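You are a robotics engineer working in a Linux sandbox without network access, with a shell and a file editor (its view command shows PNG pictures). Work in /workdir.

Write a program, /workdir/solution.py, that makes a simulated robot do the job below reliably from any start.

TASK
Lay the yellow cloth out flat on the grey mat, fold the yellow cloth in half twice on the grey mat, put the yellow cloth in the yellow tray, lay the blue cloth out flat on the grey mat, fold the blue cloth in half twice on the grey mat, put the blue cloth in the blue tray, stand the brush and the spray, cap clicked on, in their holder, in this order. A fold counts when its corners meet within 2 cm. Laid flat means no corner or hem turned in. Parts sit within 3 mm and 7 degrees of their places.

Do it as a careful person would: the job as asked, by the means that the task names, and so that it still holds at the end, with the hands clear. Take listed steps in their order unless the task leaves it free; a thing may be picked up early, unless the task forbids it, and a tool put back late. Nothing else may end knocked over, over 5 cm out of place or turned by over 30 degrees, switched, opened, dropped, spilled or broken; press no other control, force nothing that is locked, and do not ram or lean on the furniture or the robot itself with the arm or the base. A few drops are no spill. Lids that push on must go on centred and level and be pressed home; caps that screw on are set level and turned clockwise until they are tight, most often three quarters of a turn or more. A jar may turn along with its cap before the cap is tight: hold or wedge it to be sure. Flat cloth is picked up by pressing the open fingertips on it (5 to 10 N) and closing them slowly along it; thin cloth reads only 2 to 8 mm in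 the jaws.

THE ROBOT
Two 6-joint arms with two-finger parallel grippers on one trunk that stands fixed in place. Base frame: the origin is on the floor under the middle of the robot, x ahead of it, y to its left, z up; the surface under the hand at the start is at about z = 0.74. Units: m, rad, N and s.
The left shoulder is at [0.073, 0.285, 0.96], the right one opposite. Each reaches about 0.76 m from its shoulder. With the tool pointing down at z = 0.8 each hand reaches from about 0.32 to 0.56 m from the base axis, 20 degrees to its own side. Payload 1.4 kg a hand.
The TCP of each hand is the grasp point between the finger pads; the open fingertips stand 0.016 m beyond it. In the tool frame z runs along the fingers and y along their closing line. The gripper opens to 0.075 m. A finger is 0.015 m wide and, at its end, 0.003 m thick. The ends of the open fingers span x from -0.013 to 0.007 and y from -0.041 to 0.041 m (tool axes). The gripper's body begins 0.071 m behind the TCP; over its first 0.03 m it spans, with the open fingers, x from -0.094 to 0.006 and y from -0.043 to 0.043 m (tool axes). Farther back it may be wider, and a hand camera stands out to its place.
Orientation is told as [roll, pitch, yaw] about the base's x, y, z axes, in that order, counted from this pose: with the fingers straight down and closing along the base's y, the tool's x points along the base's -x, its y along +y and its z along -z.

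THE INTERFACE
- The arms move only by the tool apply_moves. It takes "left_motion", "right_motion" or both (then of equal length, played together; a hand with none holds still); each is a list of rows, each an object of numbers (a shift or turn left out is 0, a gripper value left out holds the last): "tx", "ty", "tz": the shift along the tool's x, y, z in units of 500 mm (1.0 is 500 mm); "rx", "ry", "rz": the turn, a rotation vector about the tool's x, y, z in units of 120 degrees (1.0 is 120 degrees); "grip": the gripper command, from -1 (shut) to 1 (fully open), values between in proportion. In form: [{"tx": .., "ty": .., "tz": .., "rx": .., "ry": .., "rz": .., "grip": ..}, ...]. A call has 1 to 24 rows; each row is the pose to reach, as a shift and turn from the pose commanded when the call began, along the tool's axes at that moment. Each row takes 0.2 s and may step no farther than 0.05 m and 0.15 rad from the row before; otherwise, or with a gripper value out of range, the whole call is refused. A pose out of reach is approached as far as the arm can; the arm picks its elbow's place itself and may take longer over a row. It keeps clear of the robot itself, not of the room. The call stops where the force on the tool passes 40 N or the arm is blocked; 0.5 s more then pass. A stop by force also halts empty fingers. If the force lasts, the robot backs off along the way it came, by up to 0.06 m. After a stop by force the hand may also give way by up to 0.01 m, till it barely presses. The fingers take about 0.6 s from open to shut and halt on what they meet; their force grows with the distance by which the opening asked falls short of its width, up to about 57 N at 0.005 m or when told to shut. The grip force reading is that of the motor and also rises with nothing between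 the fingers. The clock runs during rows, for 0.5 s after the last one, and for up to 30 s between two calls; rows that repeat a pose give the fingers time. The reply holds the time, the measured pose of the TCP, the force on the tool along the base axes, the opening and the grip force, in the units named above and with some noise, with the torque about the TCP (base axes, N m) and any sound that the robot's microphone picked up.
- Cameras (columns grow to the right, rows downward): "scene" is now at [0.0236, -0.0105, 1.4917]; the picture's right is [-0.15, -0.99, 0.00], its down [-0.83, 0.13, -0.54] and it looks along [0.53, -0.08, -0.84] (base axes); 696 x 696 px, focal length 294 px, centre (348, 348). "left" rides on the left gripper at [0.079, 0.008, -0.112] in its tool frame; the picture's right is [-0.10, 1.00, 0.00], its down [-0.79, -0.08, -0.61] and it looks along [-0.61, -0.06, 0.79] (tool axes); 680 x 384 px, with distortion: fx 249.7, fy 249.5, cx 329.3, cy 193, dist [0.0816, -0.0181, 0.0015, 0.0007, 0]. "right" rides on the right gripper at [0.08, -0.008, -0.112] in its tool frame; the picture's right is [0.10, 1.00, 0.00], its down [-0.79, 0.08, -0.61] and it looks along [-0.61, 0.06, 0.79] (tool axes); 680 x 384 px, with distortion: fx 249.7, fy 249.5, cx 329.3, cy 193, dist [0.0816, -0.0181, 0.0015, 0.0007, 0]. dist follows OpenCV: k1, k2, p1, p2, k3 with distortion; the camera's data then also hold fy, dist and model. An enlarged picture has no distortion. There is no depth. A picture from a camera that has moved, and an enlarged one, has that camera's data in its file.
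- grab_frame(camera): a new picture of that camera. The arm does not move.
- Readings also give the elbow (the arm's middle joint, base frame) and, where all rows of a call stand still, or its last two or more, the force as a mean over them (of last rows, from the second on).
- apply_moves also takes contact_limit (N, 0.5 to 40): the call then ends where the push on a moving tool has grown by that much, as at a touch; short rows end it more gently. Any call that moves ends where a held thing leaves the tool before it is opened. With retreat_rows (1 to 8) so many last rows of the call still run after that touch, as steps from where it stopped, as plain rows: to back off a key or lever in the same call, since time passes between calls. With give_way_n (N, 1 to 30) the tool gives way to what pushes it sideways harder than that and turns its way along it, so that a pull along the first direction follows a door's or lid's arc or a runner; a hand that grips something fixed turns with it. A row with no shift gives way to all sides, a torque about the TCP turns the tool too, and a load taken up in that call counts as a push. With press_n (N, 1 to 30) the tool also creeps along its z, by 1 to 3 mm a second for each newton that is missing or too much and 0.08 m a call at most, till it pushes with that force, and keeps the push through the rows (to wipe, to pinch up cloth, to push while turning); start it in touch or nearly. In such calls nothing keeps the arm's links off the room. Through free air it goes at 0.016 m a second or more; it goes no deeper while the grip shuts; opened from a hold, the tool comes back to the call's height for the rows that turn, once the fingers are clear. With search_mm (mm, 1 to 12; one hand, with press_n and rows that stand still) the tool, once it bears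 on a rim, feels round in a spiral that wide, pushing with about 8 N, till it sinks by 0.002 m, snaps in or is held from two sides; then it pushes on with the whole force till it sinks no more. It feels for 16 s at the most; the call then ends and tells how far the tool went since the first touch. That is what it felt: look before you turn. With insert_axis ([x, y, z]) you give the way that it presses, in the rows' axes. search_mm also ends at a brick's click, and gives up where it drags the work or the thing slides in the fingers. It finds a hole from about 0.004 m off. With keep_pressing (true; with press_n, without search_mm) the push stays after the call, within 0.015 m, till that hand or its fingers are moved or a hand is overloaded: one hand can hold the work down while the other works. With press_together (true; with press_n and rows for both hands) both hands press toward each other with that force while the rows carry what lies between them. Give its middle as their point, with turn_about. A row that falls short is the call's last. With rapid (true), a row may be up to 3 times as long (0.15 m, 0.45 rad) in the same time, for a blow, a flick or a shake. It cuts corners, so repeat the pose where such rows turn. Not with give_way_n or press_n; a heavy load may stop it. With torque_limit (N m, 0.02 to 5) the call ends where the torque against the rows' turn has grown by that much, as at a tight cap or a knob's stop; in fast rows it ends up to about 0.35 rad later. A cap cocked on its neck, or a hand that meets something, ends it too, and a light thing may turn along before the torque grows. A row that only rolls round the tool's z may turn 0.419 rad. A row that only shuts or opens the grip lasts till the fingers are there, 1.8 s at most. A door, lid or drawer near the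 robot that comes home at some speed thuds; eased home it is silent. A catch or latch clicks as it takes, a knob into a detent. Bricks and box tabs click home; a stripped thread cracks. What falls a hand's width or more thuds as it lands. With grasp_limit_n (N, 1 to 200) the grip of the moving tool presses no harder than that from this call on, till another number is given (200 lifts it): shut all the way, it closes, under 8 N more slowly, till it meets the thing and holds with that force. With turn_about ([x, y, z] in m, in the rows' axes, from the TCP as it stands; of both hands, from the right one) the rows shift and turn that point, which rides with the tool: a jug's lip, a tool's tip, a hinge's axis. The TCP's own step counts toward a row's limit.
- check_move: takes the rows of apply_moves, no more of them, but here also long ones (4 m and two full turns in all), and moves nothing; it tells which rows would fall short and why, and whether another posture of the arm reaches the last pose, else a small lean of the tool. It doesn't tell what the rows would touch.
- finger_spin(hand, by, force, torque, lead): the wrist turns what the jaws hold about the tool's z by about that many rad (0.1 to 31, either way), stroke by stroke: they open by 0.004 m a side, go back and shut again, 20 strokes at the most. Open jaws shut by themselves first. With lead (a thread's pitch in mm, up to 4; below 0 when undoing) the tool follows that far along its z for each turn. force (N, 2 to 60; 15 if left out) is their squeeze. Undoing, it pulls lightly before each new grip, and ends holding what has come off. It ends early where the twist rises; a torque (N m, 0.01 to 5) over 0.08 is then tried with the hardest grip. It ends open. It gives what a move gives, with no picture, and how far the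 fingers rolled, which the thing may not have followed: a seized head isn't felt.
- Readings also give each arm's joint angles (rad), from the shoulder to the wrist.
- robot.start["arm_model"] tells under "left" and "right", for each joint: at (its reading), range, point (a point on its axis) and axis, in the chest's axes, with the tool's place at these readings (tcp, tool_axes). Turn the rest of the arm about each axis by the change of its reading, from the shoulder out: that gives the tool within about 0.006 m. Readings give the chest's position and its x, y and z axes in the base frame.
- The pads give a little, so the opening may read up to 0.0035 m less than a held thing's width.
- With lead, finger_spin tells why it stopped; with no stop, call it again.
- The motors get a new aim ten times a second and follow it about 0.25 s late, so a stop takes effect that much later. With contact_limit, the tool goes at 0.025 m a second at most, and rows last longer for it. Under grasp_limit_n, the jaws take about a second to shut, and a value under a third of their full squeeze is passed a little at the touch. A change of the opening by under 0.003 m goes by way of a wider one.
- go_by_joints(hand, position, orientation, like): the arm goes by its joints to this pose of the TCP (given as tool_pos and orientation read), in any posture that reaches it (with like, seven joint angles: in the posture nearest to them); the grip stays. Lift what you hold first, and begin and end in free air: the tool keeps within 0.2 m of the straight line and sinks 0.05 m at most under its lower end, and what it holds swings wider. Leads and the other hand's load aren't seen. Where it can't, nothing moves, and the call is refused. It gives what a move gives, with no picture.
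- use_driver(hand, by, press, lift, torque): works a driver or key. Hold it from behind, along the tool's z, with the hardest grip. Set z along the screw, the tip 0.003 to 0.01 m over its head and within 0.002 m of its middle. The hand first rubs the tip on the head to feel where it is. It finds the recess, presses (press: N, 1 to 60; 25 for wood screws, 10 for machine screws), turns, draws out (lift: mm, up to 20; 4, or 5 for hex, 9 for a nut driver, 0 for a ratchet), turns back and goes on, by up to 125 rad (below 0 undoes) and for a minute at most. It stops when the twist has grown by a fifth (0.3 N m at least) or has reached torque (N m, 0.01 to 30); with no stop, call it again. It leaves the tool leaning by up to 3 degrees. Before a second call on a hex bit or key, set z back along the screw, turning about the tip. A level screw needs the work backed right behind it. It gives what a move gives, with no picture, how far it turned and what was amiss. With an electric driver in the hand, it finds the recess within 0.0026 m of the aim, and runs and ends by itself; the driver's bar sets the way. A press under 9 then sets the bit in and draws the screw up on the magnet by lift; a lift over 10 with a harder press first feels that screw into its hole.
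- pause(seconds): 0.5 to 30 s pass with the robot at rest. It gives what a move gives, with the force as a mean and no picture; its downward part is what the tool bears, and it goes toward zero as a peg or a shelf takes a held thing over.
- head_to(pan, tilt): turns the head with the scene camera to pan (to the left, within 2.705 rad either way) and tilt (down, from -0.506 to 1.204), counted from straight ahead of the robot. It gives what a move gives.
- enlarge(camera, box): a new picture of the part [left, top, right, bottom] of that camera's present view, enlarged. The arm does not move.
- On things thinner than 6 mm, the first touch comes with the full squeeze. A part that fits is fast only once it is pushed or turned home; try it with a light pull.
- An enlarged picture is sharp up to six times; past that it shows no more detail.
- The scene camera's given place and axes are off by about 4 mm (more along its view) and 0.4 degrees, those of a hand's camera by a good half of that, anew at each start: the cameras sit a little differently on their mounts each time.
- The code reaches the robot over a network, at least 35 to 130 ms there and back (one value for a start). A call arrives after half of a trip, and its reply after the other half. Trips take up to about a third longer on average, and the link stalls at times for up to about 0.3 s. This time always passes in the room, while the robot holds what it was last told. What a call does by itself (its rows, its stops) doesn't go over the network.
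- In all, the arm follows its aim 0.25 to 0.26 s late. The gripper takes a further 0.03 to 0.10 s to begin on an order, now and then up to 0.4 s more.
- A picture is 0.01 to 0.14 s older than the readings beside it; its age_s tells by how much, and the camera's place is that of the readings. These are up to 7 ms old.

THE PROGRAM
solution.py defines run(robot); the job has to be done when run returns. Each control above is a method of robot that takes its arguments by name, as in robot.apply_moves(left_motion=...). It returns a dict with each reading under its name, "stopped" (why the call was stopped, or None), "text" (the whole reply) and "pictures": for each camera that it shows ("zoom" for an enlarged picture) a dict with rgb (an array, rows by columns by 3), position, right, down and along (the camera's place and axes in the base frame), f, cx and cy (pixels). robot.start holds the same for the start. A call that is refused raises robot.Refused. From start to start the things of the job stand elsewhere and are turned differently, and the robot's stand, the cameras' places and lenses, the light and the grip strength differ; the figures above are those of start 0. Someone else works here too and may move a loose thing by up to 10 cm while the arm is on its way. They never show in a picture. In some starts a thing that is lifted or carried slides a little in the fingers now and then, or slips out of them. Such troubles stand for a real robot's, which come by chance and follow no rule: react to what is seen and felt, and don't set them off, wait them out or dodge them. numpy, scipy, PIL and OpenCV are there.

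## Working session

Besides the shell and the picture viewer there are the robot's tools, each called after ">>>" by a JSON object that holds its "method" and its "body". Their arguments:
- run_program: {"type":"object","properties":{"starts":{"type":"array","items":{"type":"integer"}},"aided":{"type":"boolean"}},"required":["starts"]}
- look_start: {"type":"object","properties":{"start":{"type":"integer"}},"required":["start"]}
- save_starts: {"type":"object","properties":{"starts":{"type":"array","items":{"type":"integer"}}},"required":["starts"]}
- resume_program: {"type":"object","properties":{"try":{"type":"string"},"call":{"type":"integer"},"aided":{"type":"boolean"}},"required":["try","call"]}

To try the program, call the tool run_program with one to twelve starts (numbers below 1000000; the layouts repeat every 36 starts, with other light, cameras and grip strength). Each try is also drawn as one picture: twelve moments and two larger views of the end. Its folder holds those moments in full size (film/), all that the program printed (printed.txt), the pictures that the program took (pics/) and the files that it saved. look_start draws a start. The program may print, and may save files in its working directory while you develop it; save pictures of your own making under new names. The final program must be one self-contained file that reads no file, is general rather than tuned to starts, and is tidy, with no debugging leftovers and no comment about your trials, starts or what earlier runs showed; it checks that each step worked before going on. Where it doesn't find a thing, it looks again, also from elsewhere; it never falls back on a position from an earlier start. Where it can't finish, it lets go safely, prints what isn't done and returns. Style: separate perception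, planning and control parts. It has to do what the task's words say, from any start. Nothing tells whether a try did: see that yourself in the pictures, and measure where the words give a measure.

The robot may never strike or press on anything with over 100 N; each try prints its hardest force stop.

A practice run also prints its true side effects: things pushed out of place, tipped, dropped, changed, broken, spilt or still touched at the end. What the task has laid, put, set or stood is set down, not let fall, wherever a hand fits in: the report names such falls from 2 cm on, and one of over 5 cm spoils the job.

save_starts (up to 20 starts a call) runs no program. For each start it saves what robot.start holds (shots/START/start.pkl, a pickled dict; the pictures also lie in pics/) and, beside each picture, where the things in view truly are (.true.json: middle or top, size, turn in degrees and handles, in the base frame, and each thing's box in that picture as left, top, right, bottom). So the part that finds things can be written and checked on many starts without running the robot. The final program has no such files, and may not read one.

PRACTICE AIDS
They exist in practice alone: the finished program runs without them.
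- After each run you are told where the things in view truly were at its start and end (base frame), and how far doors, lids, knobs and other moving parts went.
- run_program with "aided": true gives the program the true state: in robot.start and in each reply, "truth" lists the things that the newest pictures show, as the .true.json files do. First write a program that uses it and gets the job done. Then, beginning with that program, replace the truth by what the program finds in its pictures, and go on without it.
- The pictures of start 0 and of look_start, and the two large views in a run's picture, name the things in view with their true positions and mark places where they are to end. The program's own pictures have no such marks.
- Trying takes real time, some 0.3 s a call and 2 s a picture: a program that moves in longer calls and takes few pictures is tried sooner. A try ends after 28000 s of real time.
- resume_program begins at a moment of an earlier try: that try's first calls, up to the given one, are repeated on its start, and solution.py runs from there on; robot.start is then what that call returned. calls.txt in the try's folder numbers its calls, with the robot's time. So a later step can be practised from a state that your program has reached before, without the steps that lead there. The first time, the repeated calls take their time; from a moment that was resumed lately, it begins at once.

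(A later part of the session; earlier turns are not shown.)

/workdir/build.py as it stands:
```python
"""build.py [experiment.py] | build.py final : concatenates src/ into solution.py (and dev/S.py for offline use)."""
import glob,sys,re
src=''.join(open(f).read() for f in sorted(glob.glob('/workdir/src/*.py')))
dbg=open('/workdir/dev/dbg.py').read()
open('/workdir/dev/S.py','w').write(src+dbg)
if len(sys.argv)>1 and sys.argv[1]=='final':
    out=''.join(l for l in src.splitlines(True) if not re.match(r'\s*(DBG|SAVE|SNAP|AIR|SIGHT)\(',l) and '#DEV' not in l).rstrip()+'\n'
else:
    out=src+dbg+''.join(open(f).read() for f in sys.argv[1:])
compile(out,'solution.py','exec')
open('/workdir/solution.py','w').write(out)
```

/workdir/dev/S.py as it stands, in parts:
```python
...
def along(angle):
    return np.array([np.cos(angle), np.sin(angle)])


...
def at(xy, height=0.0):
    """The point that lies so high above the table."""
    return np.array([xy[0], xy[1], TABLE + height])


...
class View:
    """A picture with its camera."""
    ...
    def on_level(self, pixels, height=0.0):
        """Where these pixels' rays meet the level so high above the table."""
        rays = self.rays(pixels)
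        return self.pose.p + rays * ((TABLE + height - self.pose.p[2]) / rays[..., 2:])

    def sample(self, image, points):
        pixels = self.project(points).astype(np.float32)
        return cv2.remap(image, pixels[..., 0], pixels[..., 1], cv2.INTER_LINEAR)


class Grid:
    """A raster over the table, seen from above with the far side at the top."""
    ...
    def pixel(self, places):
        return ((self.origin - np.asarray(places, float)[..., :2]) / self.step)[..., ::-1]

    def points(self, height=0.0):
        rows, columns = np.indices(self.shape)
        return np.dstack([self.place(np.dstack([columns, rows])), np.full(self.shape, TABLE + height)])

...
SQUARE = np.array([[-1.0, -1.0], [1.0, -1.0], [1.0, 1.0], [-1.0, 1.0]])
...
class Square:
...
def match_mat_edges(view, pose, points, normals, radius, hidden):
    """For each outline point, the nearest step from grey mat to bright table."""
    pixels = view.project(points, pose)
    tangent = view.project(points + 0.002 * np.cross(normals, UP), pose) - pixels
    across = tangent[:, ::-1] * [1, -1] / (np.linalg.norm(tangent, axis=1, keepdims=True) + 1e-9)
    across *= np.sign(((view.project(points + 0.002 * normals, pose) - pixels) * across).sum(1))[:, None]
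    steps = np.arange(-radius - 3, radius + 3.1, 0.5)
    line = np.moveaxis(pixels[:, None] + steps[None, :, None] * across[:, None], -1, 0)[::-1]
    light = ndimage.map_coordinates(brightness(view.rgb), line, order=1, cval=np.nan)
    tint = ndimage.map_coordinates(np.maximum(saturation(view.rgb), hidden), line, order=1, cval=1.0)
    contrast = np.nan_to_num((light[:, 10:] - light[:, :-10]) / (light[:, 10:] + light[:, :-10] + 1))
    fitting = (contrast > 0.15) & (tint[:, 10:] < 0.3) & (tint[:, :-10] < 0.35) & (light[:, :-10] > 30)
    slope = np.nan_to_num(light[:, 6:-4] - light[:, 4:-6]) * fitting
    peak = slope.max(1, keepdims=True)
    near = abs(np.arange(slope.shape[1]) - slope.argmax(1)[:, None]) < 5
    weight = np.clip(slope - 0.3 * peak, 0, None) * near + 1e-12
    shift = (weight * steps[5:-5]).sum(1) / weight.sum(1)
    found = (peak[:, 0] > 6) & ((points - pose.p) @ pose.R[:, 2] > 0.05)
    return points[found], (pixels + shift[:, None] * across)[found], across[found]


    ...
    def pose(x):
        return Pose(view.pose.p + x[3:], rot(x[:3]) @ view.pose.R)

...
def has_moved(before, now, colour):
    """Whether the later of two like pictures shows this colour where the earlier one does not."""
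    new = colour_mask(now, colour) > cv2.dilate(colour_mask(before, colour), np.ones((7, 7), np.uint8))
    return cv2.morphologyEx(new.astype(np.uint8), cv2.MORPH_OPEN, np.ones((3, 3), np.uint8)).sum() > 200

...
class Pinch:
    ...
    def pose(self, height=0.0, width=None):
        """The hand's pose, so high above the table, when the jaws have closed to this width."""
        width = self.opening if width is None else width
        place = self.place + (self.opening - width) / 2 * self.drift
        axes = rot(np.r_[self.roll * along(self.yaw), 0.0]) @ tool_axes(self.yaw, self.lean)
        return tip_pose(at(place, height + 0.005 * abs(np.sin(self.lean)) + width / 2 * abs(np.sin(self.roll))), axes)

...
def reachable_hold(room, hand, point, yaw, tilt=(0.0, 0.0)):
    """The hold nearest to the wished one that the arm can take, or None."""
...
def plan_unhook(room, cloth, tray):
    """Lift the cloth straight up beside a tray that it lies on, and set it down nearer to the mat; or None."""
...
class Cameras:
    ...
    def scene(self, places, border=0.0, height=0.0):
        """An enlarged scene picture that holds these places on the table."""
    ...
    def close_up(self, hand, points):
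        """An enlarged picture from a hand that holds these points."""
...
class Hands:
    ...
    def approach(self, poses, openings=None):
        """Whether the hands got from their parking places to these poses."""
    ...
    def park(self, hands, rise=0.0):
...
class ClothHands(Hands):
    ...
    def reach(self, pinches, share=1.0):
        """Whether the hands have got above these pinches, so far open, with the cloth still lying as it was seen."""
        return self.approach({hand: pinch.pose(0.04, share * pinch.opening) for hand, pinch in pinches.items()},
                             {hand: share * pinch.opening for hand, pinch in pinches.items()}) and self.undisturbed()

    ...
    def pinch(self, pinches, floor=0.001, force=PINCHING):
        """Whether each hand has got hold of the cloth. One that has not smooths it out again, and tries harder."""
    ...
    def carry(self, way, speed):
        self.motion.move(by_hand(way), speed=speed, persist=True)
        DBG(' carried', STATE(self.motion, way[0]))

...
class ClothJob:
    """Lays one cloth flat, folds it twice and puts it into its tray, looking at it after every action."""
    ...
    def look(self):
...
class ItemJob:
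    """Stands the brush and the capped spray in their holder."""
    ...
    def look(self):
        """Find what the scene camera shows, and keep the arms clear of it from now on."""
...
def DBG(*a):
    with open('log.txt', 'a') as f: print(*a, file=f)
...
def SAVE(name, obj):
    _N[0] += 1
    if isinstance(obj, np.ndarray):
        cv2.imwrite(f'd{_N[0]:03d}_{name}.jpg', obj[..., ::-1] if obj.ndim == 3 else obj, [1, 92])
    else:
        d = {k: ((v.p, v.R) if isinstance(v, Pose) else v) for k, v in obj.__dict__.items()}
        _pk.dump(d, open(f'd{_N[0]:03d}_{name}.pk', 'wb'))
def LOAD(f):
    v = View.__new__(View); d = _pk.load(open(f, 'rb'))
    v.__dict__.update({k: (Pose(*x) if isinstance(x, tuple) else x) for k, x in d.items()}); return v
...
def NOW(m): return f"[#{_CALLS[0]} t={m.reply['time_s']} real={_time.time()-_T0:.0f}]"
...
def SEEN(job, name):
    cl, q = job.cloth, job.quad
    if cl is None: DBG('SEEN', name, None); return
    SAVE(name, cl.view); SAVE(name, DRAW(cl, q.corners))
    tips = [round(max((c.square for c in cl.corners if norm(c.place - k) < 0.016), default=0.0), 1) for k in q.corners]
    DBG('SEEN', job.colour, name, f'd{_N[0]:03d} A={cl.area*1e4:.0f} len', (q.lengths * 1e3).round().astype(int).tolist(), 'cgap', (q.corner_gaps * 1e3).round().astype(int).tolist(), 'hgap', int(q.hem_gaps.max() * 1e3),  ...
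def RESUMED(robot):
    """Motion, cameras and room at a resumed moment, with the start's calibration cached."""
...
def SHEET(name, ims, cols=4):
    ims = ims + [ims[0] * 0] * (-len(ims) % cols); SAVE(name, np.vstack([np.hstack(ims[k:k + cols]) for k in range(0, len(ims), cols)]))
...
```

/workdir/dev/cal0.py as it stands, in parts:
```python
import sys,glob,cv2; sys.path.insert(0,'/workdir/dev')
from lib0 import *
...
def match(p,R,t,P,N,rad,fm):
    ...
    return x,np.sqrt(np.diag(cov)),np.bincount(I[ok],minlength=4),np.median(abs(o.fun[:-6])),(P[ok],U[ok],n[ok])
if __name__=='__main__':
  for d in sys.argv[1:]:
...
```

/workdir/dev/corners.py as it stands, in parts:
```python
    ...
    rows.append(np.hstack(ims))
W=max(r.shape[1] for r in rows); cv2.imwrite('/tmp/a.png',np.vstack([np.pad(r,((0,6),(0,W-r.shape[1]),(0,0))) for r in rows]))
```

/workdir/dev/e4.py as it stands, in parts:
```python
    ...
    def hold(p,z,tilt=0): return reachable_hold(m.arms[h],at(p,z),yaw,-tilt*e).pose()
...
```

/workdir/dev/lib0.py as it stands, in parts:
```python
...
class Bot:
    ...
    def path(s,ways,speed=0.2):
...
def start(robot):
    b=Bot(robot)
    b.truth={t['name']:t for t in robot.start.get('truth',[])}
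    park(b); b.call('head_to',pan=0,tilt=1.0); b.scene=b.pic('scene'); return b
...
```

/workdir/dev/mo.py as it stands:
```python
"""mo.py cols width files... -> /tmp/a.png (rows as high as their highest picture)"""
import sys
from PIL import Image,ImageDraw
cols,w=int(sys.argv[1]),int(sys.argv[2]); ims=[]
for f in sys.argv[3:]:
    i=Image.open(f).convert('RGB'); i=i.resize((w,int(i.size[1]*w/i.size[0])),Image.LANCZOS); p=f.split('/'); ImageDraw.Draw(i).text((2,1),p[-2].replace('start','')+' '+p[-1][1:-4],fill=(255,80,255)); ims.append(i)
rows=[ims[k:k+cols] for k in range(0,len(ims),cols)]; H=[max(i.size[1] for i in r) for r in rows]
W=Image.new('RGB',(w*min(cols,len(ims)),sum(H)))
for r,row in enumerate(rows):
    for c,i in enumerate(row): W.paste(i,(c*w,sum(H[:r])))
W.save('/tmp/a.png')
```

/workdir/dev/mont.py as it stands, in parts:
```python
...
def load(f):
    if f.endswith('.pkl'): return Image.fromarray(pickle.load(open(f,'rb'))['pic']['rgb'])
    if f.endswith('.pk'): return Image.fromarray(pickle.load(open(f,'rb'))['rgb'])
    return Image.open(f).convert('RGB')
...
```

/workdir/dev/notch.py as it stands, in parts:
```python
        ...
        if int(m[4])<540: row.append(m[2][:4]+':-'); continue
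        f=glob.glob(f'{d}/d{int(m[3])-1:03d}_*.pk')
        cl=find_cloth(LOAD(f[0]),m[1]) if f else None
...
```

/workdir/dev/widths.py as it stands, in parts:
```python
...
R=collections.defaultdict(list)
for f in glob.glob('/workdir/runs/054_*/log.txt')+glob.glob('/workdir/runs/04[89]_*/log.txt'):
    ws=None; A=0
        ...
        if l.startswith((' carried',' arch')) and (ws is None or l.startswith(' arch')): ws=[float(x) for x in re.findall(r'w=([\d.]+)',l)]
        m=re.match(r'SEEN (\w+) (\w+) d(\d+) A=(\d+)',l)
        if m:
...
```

```bash
cd /workdir && cat > dev/seq.py <<'EOF'
"""seq.py cols run_start[:first:count]... tangled states with the pinches that followed"""
import sys,re,glob; sys.path.insert(0,'/workdir/dev')
from S import *
def steps(d):
    out=[]
    for l in open(d+'/log.txt'):
        m=re.match(r'SEEN (\w+) (\w+) d(\d+) A=(\d+)',l)
        if m:
            if out: out[-1]['next']=m[2]; out[-1]['A2']=int(m[4])
            out.append(dict(colour=m[1],how=m[2],f=glob.glob(f'{d}/d{int(m[3])-1:03d}_*.pk')[0],A=int(m[4]),tips=[],next='',A2=0,hems=[]))
        elif l.startswith(' hem') and out: out[-1]['hems'].append(l)
        elif l.startswith(' landed') and out and not out[-1]['tips']: out[-1]['tips']=[(h,np.array([float(a),float(b)])) for h,a,b in re.findall(r'([lr]) \[\s*([-\d.]+)\s+([-\d.]+)\s*\]',l)]
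    return out
def tile(s,n=260,half=0.17):
    v=LOAD(s['f']); mid=v.on_level(np.array(v.rgb.shape[1::-1])/2)[:2]; g=Grid(mid,half,2*half/n)
    im=v.sample(cv2.GaussianBlur(v.rgb,(0,0),0.8),g.points(0.002))[:n,:n]; im=np.clip(im.astype(float)**1.25*0.42,0,255).astype(np.uint8).copy()
    for h,p in s['tips']: cv2.circle(im,tuple(np.round(g.pixel(p)).astype(int).tolist()),5,(255,0,0),2)
    cv2.putText(im,f"{s['f'].split('/')[-2].replace('start','')[1:]} {s['f'].split('/')[-1][1:4]} A{s['A']} >{s['next']}",(2,12),0,0.45,(255,255,255),1); return im
if __name__=='__main__':
    ims=[]
    for a in sys.argv[2:]:
        n,*r=a.split(':'); S=steps('/workdir/runs/'+n.replace('_','_start')); r=[int(x) for x in r] or [0,99]
        ims+=[tile(s) for s in S[r[0]:r[0]+r[1]]]
    c=int(sys.argv[1]); ims+=[ims[0]*0]*(-len(ims)%c)
    cv2.imwrite('/tmp/a.png',np.vstack([np.hstack(ims[k:k+c]) for k in range(0,len(ims),c)])[...,::-1])
EOF
python3 dev/seq.py 6 054_41:0:18 054_54:0:10 054_71:0:2
```

```text
(no output)
```

View /tmp/a.png

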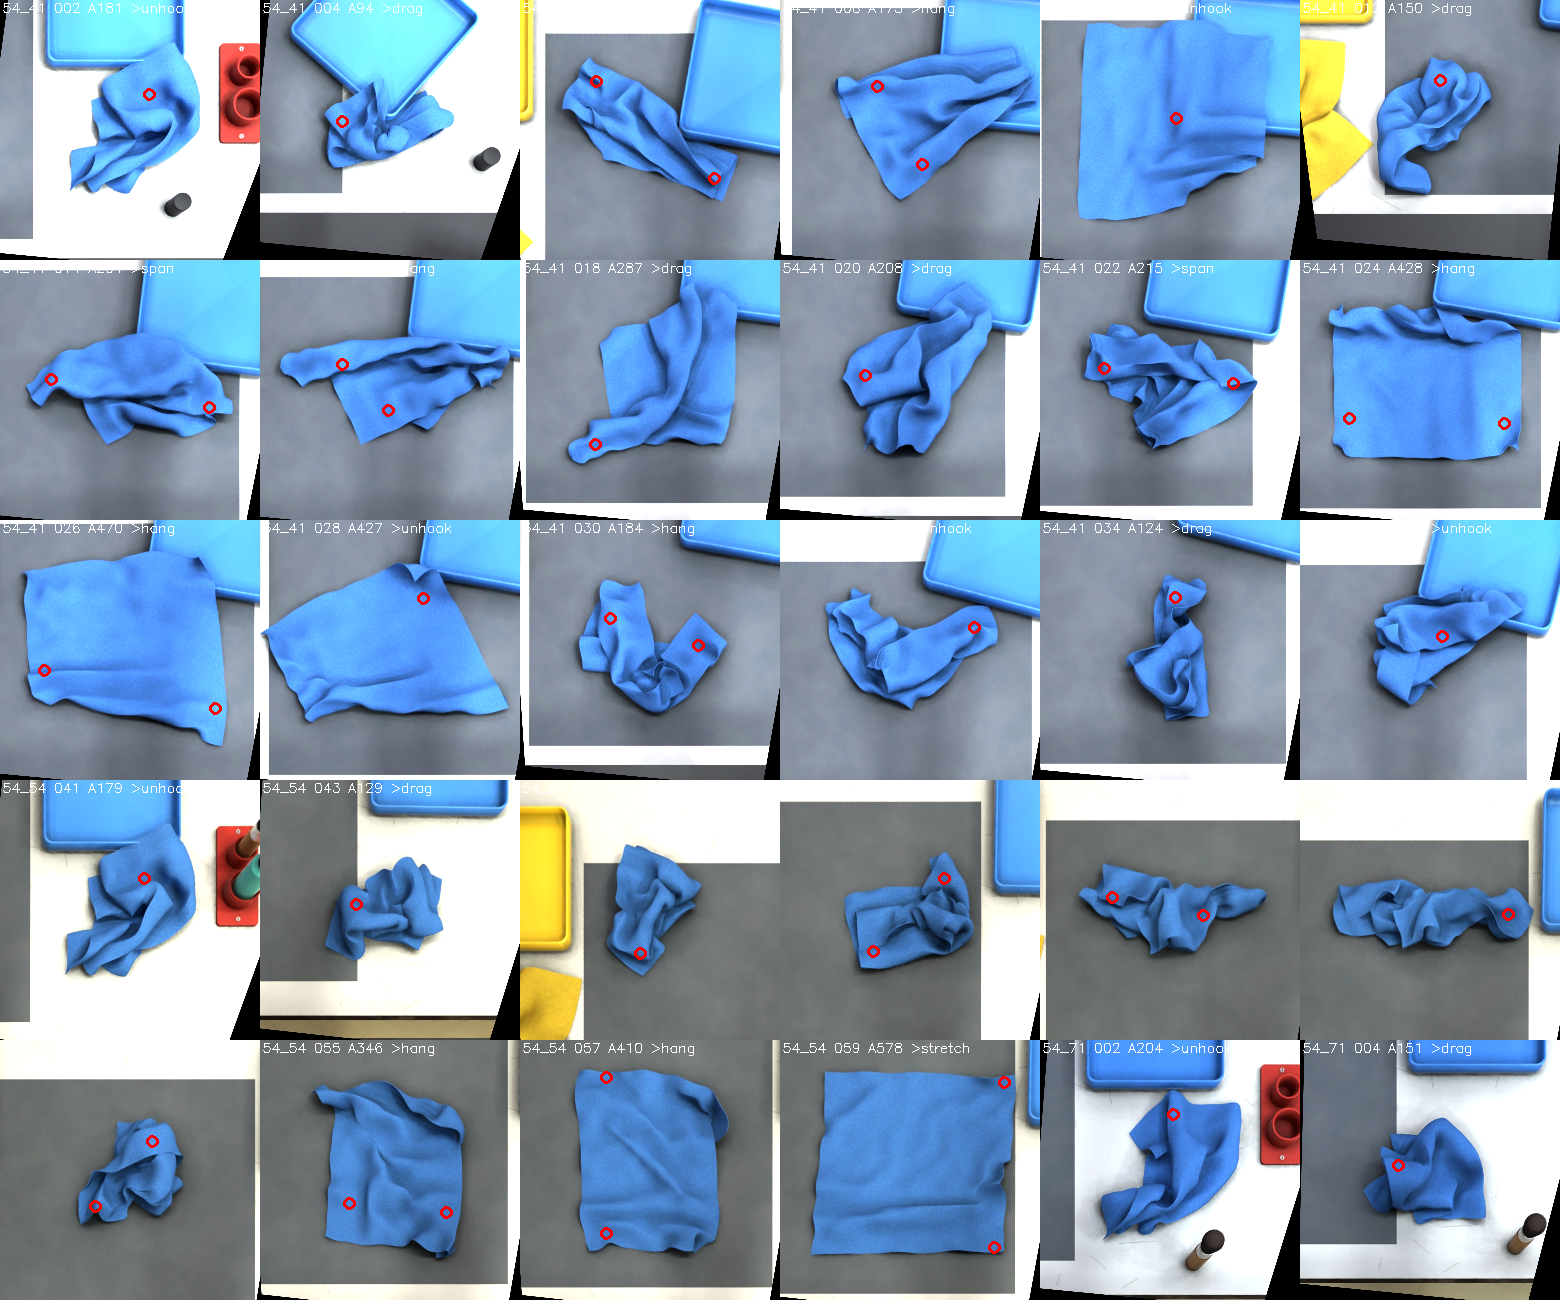

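```bash
cd /workdir && for f in runs/0[345]*/log.txt; do n=$(grep -c "TRAY" $f); b=$(grep -c "SEEN blue" $f); [ $b -gt 0 ] && echo $f $(grep "TRAY blue" $f | cut -c11-50 | tr '\n' ';') $(grep "SEEN blue" $f | head -4 | awk '{print $3":"$5}'); done; ls shots/0 shots/0/pics; ls runs/*/d*_heap.pk | wc -l; sed -n 1,80p src/10_geometry.py | grep -n "def \|class "
```

```text
runs/033_start1/log.txt heap:A=168 drag:A=579 hang:A=554 hang:A=601
runs/033_start10/log.txt heap:A=177 drag:A=287 drag:A=346 hang:A=633
runs/033_start15/log.txt heap:A=177 drag:A=302 span:A=202 hang:A=537
runs/033_start24/log.txt heap:A=146 drag:A=435 hang:A=645 corner_lift:A=648
runs/033_start4/log.txt heap:A=220 drag:A=596 hang:A=637 fold1:A=321
runs/033_start7/log.txt heap:A=198 drag:A=384 hang:A=602 stretch:A=595
runs/034_start10/log.txt [ 0.139 -0.272] -0.0; [ 0.108 -0.259] -13.0; [ 0.079 -0.237] -24.0; [0.206 0.064] 36.0; heap:A=177 unhook:A=117 unhook:A=84 drag:A=183
runs/034_start15/log.txt [ 0.139 -0.272] -0.0; heap:A=177 unhook:A=124 drag:A=278 hang:A=480
runs/034_start19/log.txt [ 0.139 -0.272] -1.0; heap:A=179 unhook:A=152 drag:A=228 hang:A=302
runs/034_start25/log.txt [ 0.14 -0.273] -1.0; heap:A=180 unhook:A=157 unhook:A=140 drag:A=303
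runs/034_start3/log.txt [ 0.139 -0.272] -1.0; heap:A=176 unhook:A=157 unhook:A=120 unhook:A=118
runs/034_start7/log.txt [ 0.142 -0.273] -0.0; heap:A=198 drag:A=395 hang:A=538 stretch:A=533
runs/048_start1/log.txt [ 0.142 -0.272] 0.0; heap:A=168 drag:A=591 stretch:A=591 corner_wipe:A=591
runs/048_start14/log.txt [ 0.14 -0.273] 0.0; heap:A=150 drag:A=306 hang:A=620 fold1:A=329
runs/048_start24/log.txt [ 0.142 -0.273] -0.0; heap:A=146 drag:A=340 span:A=280 hang:A=316
runs/048_start4/log.txt [ 0.142 -0.274] 0.0; heap:A=220 drag:A=586 shift:A=583 hang:A=601
runs/048_start7/log.txt [ 0.14 -0.273] -1.0; heap:A=198 unhook:A=113 drag:A=275 hang:A=520
runs/048_start8/log.txt [ 0.142 -0.273] 0.0; heap:A=178 drag:A=447 hang:A=615 stretch:A=619
runs/049_start11/log.txt [ 0.141 -0.272] 0.0; heap:A=183 drag:A=431 hang:A=630 fold1:A=320
runs/049_start32/log.txt [ 0.143 -0.272] 0.0; heap:A=171 drag:A=359 hang:A=403 unhook:A=184
runs/049_start35/log.txt [ 0.142 -0.272] 0.0; heap:A=203 unhook:A=133 drag:A=289 hang:A=307
runs/049_start5/log.txt [ 0.138 -0.272] -0.0; [ 0.131 -0.275] -1.0; heap:A=180 unhook:A=121 drag:A=284 span:A=232
runs/054_start41/log.txt [ 0.139 -0.273] -0.0; [ 0.043 -0.221] -42.0; [ 0.103 -0.105] -10.0; [ 0.125 -0.129] -7.0; [ 0.154 -0.128] -8.0; [ 0.141 -0.126] -10.0; [ 0.159 -0.127] -10.0; [ 0.196 -0.132] -15.0; [ 0.176 -0.131] -14.0; heap:A=181 unhook:A=94 drag:A=186 span:A=173
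runs/054_start47/log.txt [ 0.142 -0.272] -0.0; heap:A=182 drag:A=425 hang:A=558 stretch:A=529
runs/054_start49/log.txt [ 0.139 -0.272] -1.0; heap:A=175 unhook:A=133 drag:A=223 hang:A=508
runs/054_start54/log.txt [ 0.139 -0.273] -1.0; heap:A=179 unhook:A=129 drag:A=122 drag:A=163
runs/054_start67/log.txt [ 0.142 -0.272] -0.0; heap:A=164 drag:A=359 span:A=426 hang:A=647
runs/054_start71/log.txt [ 0.141 -0.272] -1.0; heap:A=204 unhook:A=151 drag:A=194 span:A=253
shots/0:
pics
start.pkl

shots/0/pics:
000_left.json
000_left.png
000_left.true.json
000_right.json
000_right.png
000_right.true.json
000_scene.json
000_scene.png
000_scene.true.json
150
11:def mirrored_balls(*rows):
24:def rot(vector):
28:def rot_vector(matrix):
32:def unit(vector):
37:def norm(vector):
41:def heading(vector):
45:def along(angle):
49:def left_of(vector):
53:def wrap(angle, period=2 * np.pi):
57:def turned(vector, angle):
61:def at(xy, height=0.0):
66:def tool_axes(yaw, lean=0.0):
72:class Pose:
76:    def moved(self, shift):
79:    def led(self, lead):
```

```bash
cd /workdir && cat > dev/heaps.py <<'EOF'
import sys,pickle,json,glob; sys.path.insert(0,'/workdir/dev')
from S import *
ims=[]
for n in range(36):
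    s=pickle.load(open(f'/workdir/shots/{n}/start.pkl','rb')); v=View(s['pictures']['scene']); v.pose=v.told
    T={t['name']:t for t in (lambda j: j if isinstance(j,list) else j['things'])(json.load(open(glob.glob(f'/workdir/shots/{n}/**/*scene*.true.json',recursive=True)[0])))}
    mat=np.array(T['grey mat']['top'][:2]); side=1 if sys.argv[1]=='y' else -1
    g=Grid(mat+[-0.02,side*0.3],0.18,0.36/174); im=v.sample(v.rgb,g.points(0.01))[:174,:174].copy(); cv2.putText(im,str(n),(2,170),0,0.5,(255,0,0),2); ims.append(im)
cv2.imwrite('/tmp/a.png',np.vstack([np.hstack(ims[k:k+9]) for k in range(0,36,9)])[...,::-1])
EOF
python3 dev/heaps.py b
```

```text
(no output)
```

View /tmp/a.png

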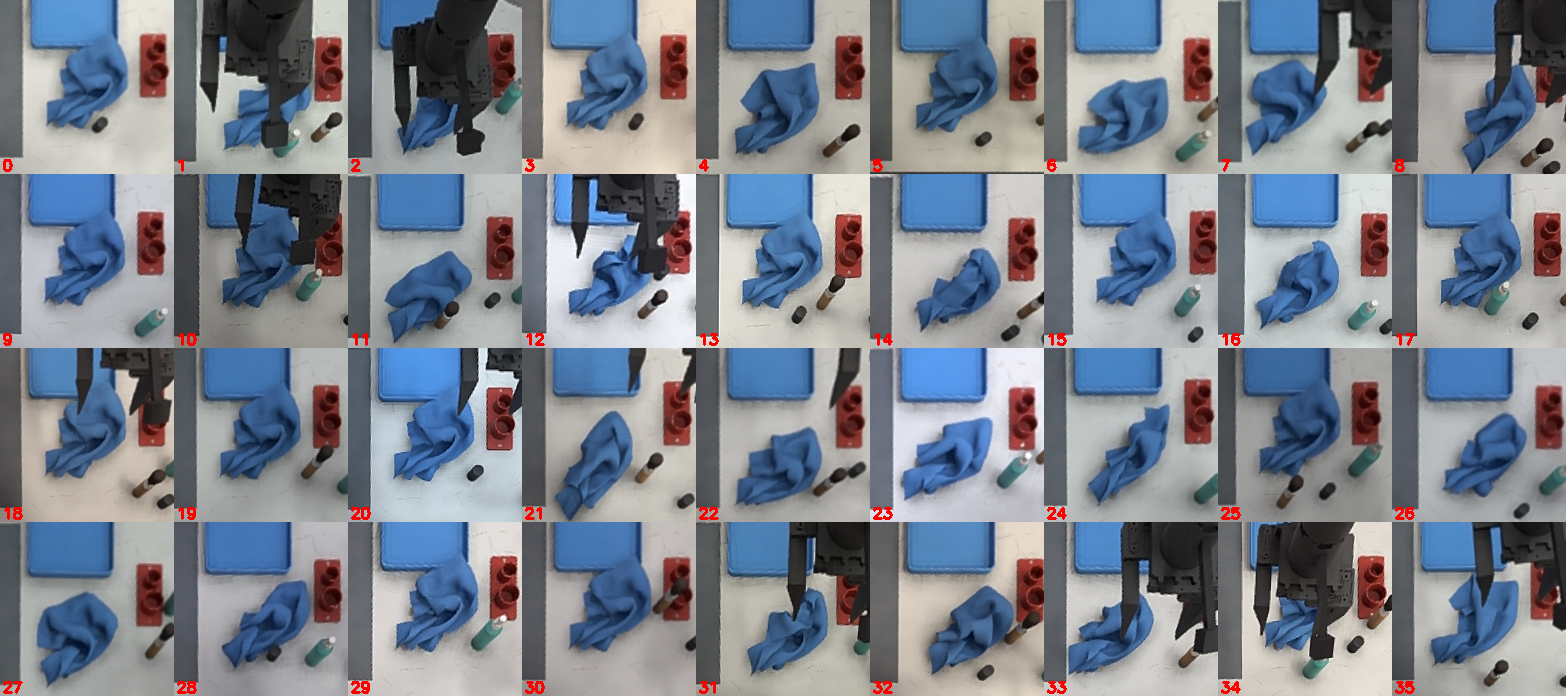

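```bash
cd /workdir && cat > dev/e29.py <<'EOF'
def DEV_HOOK(job): pass
def PEEK(job, p, yaw, lean, z, back, h='right'):
    H = job.hands; hold = reachable_hold(job.room, h, at(p + back * along(yaw), z), yaw, lean * along(yaw))
    DBG('peek', hold)
    if hold and H.approach({h: hold.pose()}, {h: 0.075}):
        v = H.cameras.close_up(h, [at(p + 0.05 * c, zz) for c in SQUARE for zz in (0, 0.03)]); SAVE('peek', v.rgb[::-1, ::-1].copy()); H.park([h])
def run(robot):
    try:
        m, c, room = RESUMED(robot)
        job = ClothJob(m, c, room, 'blue', -1); items = ItemJob(m, c, room); items.look(); job.look(); DBG('READY', NOW(m))
        p = job.tray.middle + [-0.088, -0.07]
        SAVE('zoom', c.scene(p, 0.07).rgb)
        PEEK(job, p, -1.5, 0.3, 0.06, -0.01); PEEK(job, p, 1.5, 0.2, 0.06, -0.01); PEEK(job, p, -1.9, 0.1, 0.06, 0.0)
    except Exception:
        import traceback; DBG(traceback.format_exc())
EOF
python3 build.py dev/e29.py
```

```text
(no output)
```

>>> {"method": "run_program", "body": {"starts": [9]}}

```text
start 9: the program ran to its end; ended at 60 s after 52 calls; force stops 0; side effects: none; picture: runs/056_start9/film.png
truly, at the start (base frame, m): yellow cloth middle [0.396, 0.314, 0.754]; grey mat top [0.483, 0.06, 0.74], turned -90.0 degrees; blue cloth middle [0.45, -0.241, 0.752]; blue tray top [0.623, -0.212, 0.744], turned -90.0 degrees; screen spray middle [0.323, -0.362, 0.786], turned -135.0 degrees; dust brush middle [0.319, -0.449, 0.787], turned -48.0 degrees; spray cap middle [0.448, -0.456, 0.754], turned -175.0 degrees; parcel box right front ear middle [0.347, -0.651, 0.741], turned to -0.0 degrees (shut 90.0, open 0.0); parcel box inner wall middle [0.468, -0.598, 0.741], turned to -0.0 degrees (shut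 90.0, open 0.0); parcel box wall top middle [0.468, -0.625, 0.741], turned to -0.0 degrees (shut 90.0, open 0.0); parcel box right side middle [0.347, -0.743, 0.741], turned to 0.0 degrees (shut 90.0, open 0.0); parcel box front wall middle [0.468, -0.653, 0.741], turned to -0.0 degrees (shut 90.0, open 0.0); mended phone middle [0.518, -0.515, 0.748], turned -174.0 degrees; parcel box middle [0.468, -0.743, 0.741], turned -180.0 degrees; parcel box right back ear middle [0.348, -0.834, 0.741], turned to 0.0 degrees (shut 90.0, open 0.0); parcel box left front ear middle [0.589, -0.651, 0.741], turned to -0.0 degrees (shut 90.0, open 0.0)
truly, at the end (base frame, m): yellow cloth middle [0.396, 0.314, 0.754]; grey mat top [0.483, 0.06, 0.74], turned -90.0 degrees; yellow tray top [0.623, 0.332, 0.744], turned -90.0 degrees; blue cloth middle [0.45, -0.241, 0.752]; blue tray top [0.623, -0.212, 0.744], turned -90.0 degrees; screen spray middle [0.323, -0.362, 0.786], turned -135.0 degrees; dust brush middle [0.319, -0.449, 0.787], turned -48.0 degrees; spray cap middle [0.448, -0.456, 0.754], turned -175.0 degrees
truly, parts that move: parcel box right front ear turns from 90 (shut) to 0 (open) degrees: -0 at the start, -0 to -0 on the way, -0 at the end; parcel box inner wall turns from 90 (shut) to 0 (open) degrees: -0 at the start, -0 to -0 on the way, -0 at the end; parcel box wall top turns from 90 (shut) to 0 (open) degrees: -0 at the start, -0 to -0 on the way, -0 at the end; parcel box right side turns from 90 (shut) to 0 (open) degrees: 0 at the start, 0 to 0 on the way, 0 at the end; parcel box front wall turns from 90 (shut) to 0 (open) degrees: -0 at the start, -0 to -0 on the way, -0 at the end; parcel box right back ear turns from 90 (shut) to 0 (open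) degrees: 0 at the start, 0 to 0 on the way, 0 at the end; parcel box left front ear turns from 90 (shut) to 0 (open) degrees: -0 at the start, -0 to -0 on the way, -0 at the end
```

```bash
cd /workdir; cut -c1-200 runs/056_start9/log.txt; python3 dev/mo.py 2 700 runs/056_start9/d*_peek.jpg runs/056_start9/d*_zoom.jpg
```

```text
left 7 sightings, last err [-0.58 -0.58 -0.05] [-2.1  1.2 -2.6] True
right 7 sightings, last err [ 0.08 -0.27  0.01] [-1.2  1.2 -0.4] True
/workdir/runs/056_start9 Square(middle=array([0.4866, 0.0603]), yaw=0.0) [#36 t=41.7 real=28]
look {'brush': [0.3229, -0.4502, 0.0], 'spray': [0.3271, -0.3625, 0.0], 'cap': [0.4518, -0.4567, 0.0]} [#37 t=41.7 real=30]
 TRAY blue [ 0.139 -0.272] -1.0
SEEN blue heap d003 A=179 len [92, 120, 180, 192] cgap [12, 7, 2, 24] hgap 19 tips [0.0, 0.0, 0.0, 0.0] over 216 [#39 t=41.7 real=31]
READY [#39 t=41.7 real=31]
peek Hold(point=array([ 0.5372, -0.2722,  0.8   ]), yaw=-1.5, tilt=array([ 0.0212, -0.2992]))
peek Hold(point=array([ 0.5372, -0.2921,  0.8   ]), yaw=1.5, tilt=array([0.0141, 0.1995]))
peek Hold(point=array([ 0.5379, -0.2822,  0.8   ]), yaw=-1.7626928284514363, tilt=array([-0.0323, -0.0946]))
```

View /tmp/a.png

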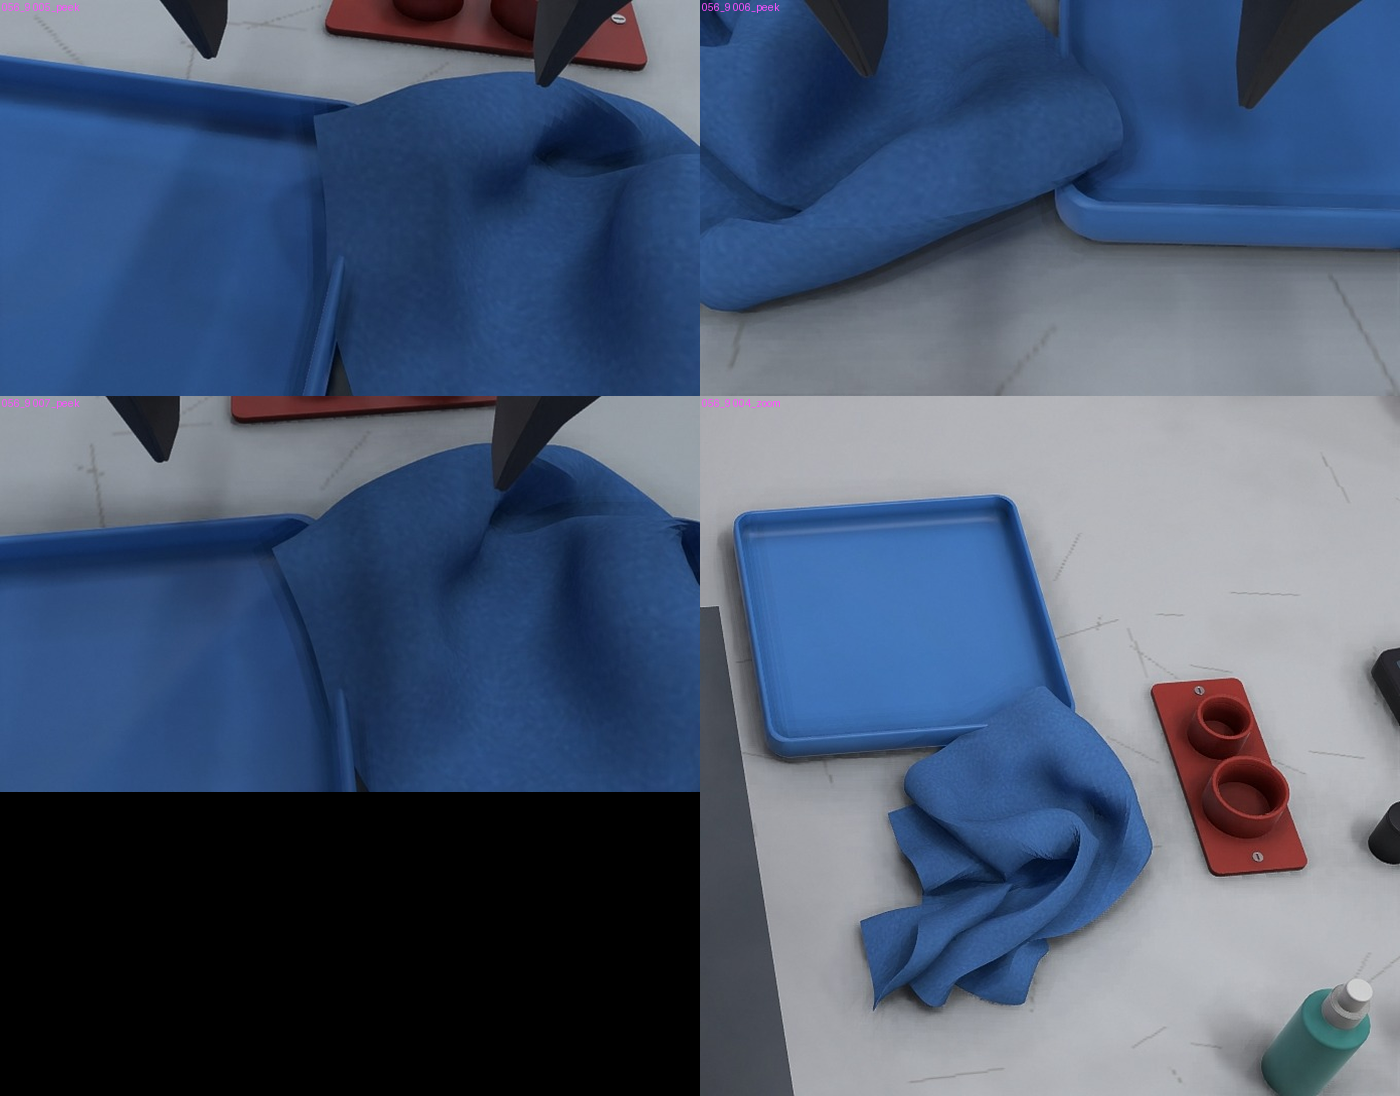

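```bash
cd /workdir && cp runs/056_start9/cal.pk cal/9.pk && cat > dev/e30.py <<'EOF'
def DEV_HOOK(job): pass
def run(robot):
    try:
        m, c, room = RESUMED(robot)
        job = ClothJob(m, c, room, 'blue', -1); items = ItemJob(m, c, room); items.look(); job.look(); H = job.hands
        p = job.tray.middle + [-0.088, -0.07]; ims = []
        hold = reachable_hold(room, 'left', at([0.50, -0.05], 0.06), -1.4, 0.65 * along(-1.4)); H.approach({'left': hold.pose()}, {'left': 0.075})
        def shot(label):
            v = c.close_up('left', [at(p + 0.09 * k, zz) for k in SQUARE for zz in (0, 0.1)]); im = cv2.resize(v.rgb[::-1, ::-1], (520, 294), interpolation=cv2.INTER_AREA)
            im = np.clip(im.astype(np.float32) ** 0.8 * 3.3, 0, 255).astype(np.uint8); cv2.putText(im, label, (3, 20), 0, 0.6, (255, 0, 255), 2); ims.append(im)
        plan = plan_unhook(room, job.cloth, job.tray); P = plan.pinches['right']; DBG(P, p)
        shot('before'); H.reach(plan.pinches); H.pinch(plan.pinches); shot('pinched')
        for z in (0.03, 0.06, 0.09, 0.12, 0.15, 0.19, 0.24):
            H.carry([{'right': reachable_hold(room, 'right', at(P.place, z), P.yaw).pose()}], 0.1); shot(str(z))
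        SHEET('steps', ims, 3)
    except Exception:
        import traceback; DBG(traceback.format_exc())
EOF
python3 build.py dev/e30.py
```

```text
(no output)
```

>>> {"method": "resume_program", "body": {"try": "056_start9", "call": 39}}

```text
start 9: the program ran to its end; ended at 69 s after 42 calls; force stops 0; side effects: cl blue tray tipped; cl blue is still touched; picture: runs/057_start9/film.png
truly, at the start (base frame, m): yellow cloth middle [0.396, 0.314, 0.754]; grey mat top [0.483, 0.06, 0.74], turned -90.0 degrees; blue cloth middle [0.45, -0.241, 0.752]; blue tray top [0.623, -0.212, 0.744], turned -90.0 degrees; screen spray middle [0.323, -0.362, 0.786], turned -135.0 degrees; dust brush middle [0.319, -0.449, 0.787], turned -48.0 degrees; spray cap middle [0.448, -0.456, 0.754], turned -175.0 degrees; parcel box right front ear middle [0.347, -0.651, 0.741], turned to -0.0 degrees (shut 90.0, open 0.0); parcel box inner wall middle [0.468, -0.598, 0.741], turned to -0.0 degrees (shut 90.0, open 0.0); parcel box wall top middle [0.468, -0.625, 0.741], turned to -0.0 degrees (shut 90.0, open 0.0); parcel box right side middle [0.347, -0.743, 0.741], turned to 0.0 degrees (shut 90.0, open 0.0); parcel box front wall middle [0.468, -0.653, 0.741], turned to -0.0 degrees (shut 90.0, open 0.0); mended phone middle [0.518, -0.515, 0.748], turned -174.0 degrees; parcel box middle [0.468, -0.743, 0.741], turned -180.0 degrees; parcel box right back ear middle [0.348, -0.834, 0.741], turned to 0.0 degrees (shut 90.0, open 0.0); parcel box left front ear middle [0.589, -0.651, 0.741], turned to -0.0 degrees (shut 90.0, open 0.0)
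truly, at the end (base frame, m): yellow cloth middle [0.396, 0.314, 0.754]; grey mat top [0.483, 0.06, 0.74], turned -90.0 degrees; blue cloth middle [0.481, -0.26, 0.888]; blue tray top [0.542, -0.249, 0.877], turned -35.0 degrees; screen spray middle [0.323, -0.362, 0.786], turned -135.0 degrees; dust brush middle [0.319, -0.449, 0.787], turned -48.0 degrees; spray cap middle [0.448, -0.456, 0.754], turned -175.0 degrees; blue tray middle [0.545, -0.243, 0.878], turned -35.0 degrees; mended phone middle [0.518, -0.515, 0.748], turned -174.0 degrees; yellow tray middle [0.623, 0.332, 0.75], turned -90.0 degrees; parcel box inner wall middle [0.468, -0.598, 0.741], turned to -0.0 degrees (shut 90.0, open 0.0); parcel box wall top middle [0.468, -0.625, 0.741], turned to -0.0 degrees (shut 90.0, open 0.0)
truly, parts that move: parcel box right front ear turns from 90 (shut) to 0 (open) degrees: -0 at the start, -0 to -0 on the way, -0 at the end; parcel box inner wall turns from 90 (shut) to 0 (open) degrees: -0 at the start, -0 to -0 on the way, -0 at the end; parcel box wall top turns from 90 (shut) to 0 (open) degrees: -0 at the start, -0 to -0 on the way, -0 at the end; parcel box right side turns from 90 (shut) to 0 (open) degrees: 0 at the start, 0 to 0 on the way, 0 at the end; parcel box front wall turns from 90 (shut) to 0 (open) degrees: -0 at the start, -0 to -0 on the way, -0 at the end; parcel box right back ear turns from 90 (shut) to 0 (open) degrees: 0 at the start, 0 to 0 on the way, 0 at the end; parcel box left front ear turns from 90 (shut) to 0 (open) degrees: -0 at the start, -0 to -0 on the way, -0 at the end
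```

```bash
cd /workdir; cut -c1-200 runs/057_start9/log.txt; python3 dev/mo.py 1 1560 runs/057_start9/d*_steps.jpg
```

```text
/workdir/runs/057_start9 Square(middle=array([0.4866, 0.0603]), yaw=0.0) [#5 t=46.1 real=17]
look {'brush': [0.3229, -0.4502, 0.0], 'spray': [0.3271, -0.3625, 0.0], 'cap': [0.4518, -0.4566, 0.0]} [#6 t=46.1 real=18]
 TRAY blue [ 0.139 -0.272] -1.0
SEEN blue heap d003 A=179 len [92, 120, 180, 191] cgap [12, 7, 2, 24] hgap 19 tips [0.0, 0.0, 0.0, 0.0] over 216 [#8 t=46.1 real=20]
Pinch(place=array([ 0.5073, -0.2602]), yaw=np.float64(0.08330990293096018), lean=np.float64(0.09999999999999987), opening=0.05, anchor=0.0, roll=0.0) [ 0.5379 -0.2822]
 landed 7.0 r [ 0.509 -0.26 ] z=0.7 tilt=-0.3 w=50.0 g=0 F=[-3. -0.  6.] t=57.3 #17 miss [[1.3, 0.3]]
 closed r [ 0.508 -0.262] z=0.9 tilt=-0.8 w=7.9 g=20 F=[ 0. -0.  5.] t=59.9 #18
 squeezed r [ 0.508 -0.262] z=0.9 tilt=-0.8 w=7.9 g=21 F=[ 0. -0.  6.] t=60.6 #19
 carried r [ 0.508 -0.261] z=30.4 tilt=0.2 w=7.7 g=19 F=[-12.  -0.   0.] t=62.3 #22
 carried r [ 0.504 -0.259] z=53.4 tilt=-0.0 w=7.7 g=19 F=[-7. -2. -2.] t=63.4 #25
 carried r [ 0.506 -0.261] z=84.3 tilt=0.1 w=7.7 g=20 F=[-8. -1. -3.] t=64.6 #28
 carried r [ 0.507 -0.26 ] z=114.7 tilt=0.2 w=7.7 g=19 F=[ 8. -0. -1.] t=65.7 #31
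 carried r [ 0.506 -0.26 ] z=144.6 tilt=0.1 w=7.7 g=19 F=[-2. -1. -3.] t=66.8 #34
 carried r [ 0.506 -0.262] z=184.2 tilt=0.0 w=7.4 g=19 F=[9. 1. 1.] t=67.9 #37
 carried r [ 0.503 -0.26 ] z=230.1 tilt=0.3 w=7.4 g=19 F=[-7.  0. -6.] t=69.2 #40
```

View /tmp/a.png

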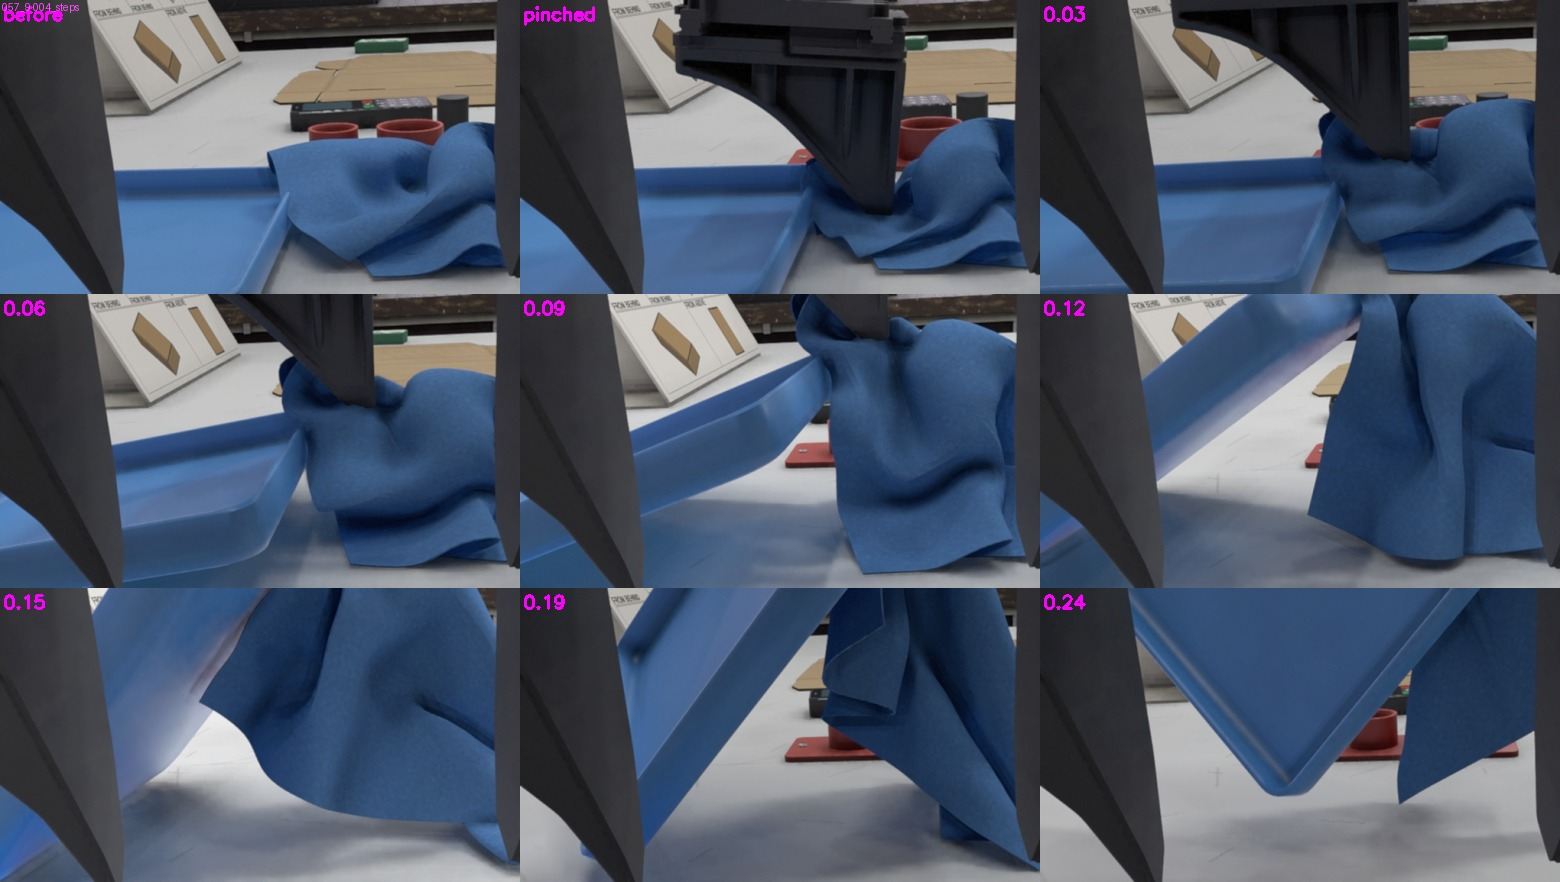

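```bash
cd /workdir && cat > dev/seq2.py <<'EOF'
import sys; sys.path.insert(0,'/workdir/dev')
from seq import *
kind=sys.argv[1]; ims=[]
for d in sorted(glob.glob('/workdir/runs/0[345]*_start*'))[::-1]:
    try: S=steps(d)
    except Exception as e: continue
    txt=open(d+'/log.txt').read().split('SEEN ')
    for k,s in enumerate(S):
        high=' drag 0.27' in txt[k]
        if (kind=='lift' and s['how']=='drag' and high) or (kind=='span' and s['how']=='span'): ims.append(tile(s,200,0.18))
print(len(ims)); ims=ims[:40]; c=8; ims+=[ims[0]*0]*(-len(ims)%c)
cv2.imwrite('/tmp/a.png',np.vstack([np.hstack(ims[k:k+c]) for k in range(0,len(ims),c)])[...,::-1])
EOF
python3 dev/seq2.py lift; cp /tmp/a.png /tmp/b.png; python3 dev/seq2.py span
```

```text
63
93
```

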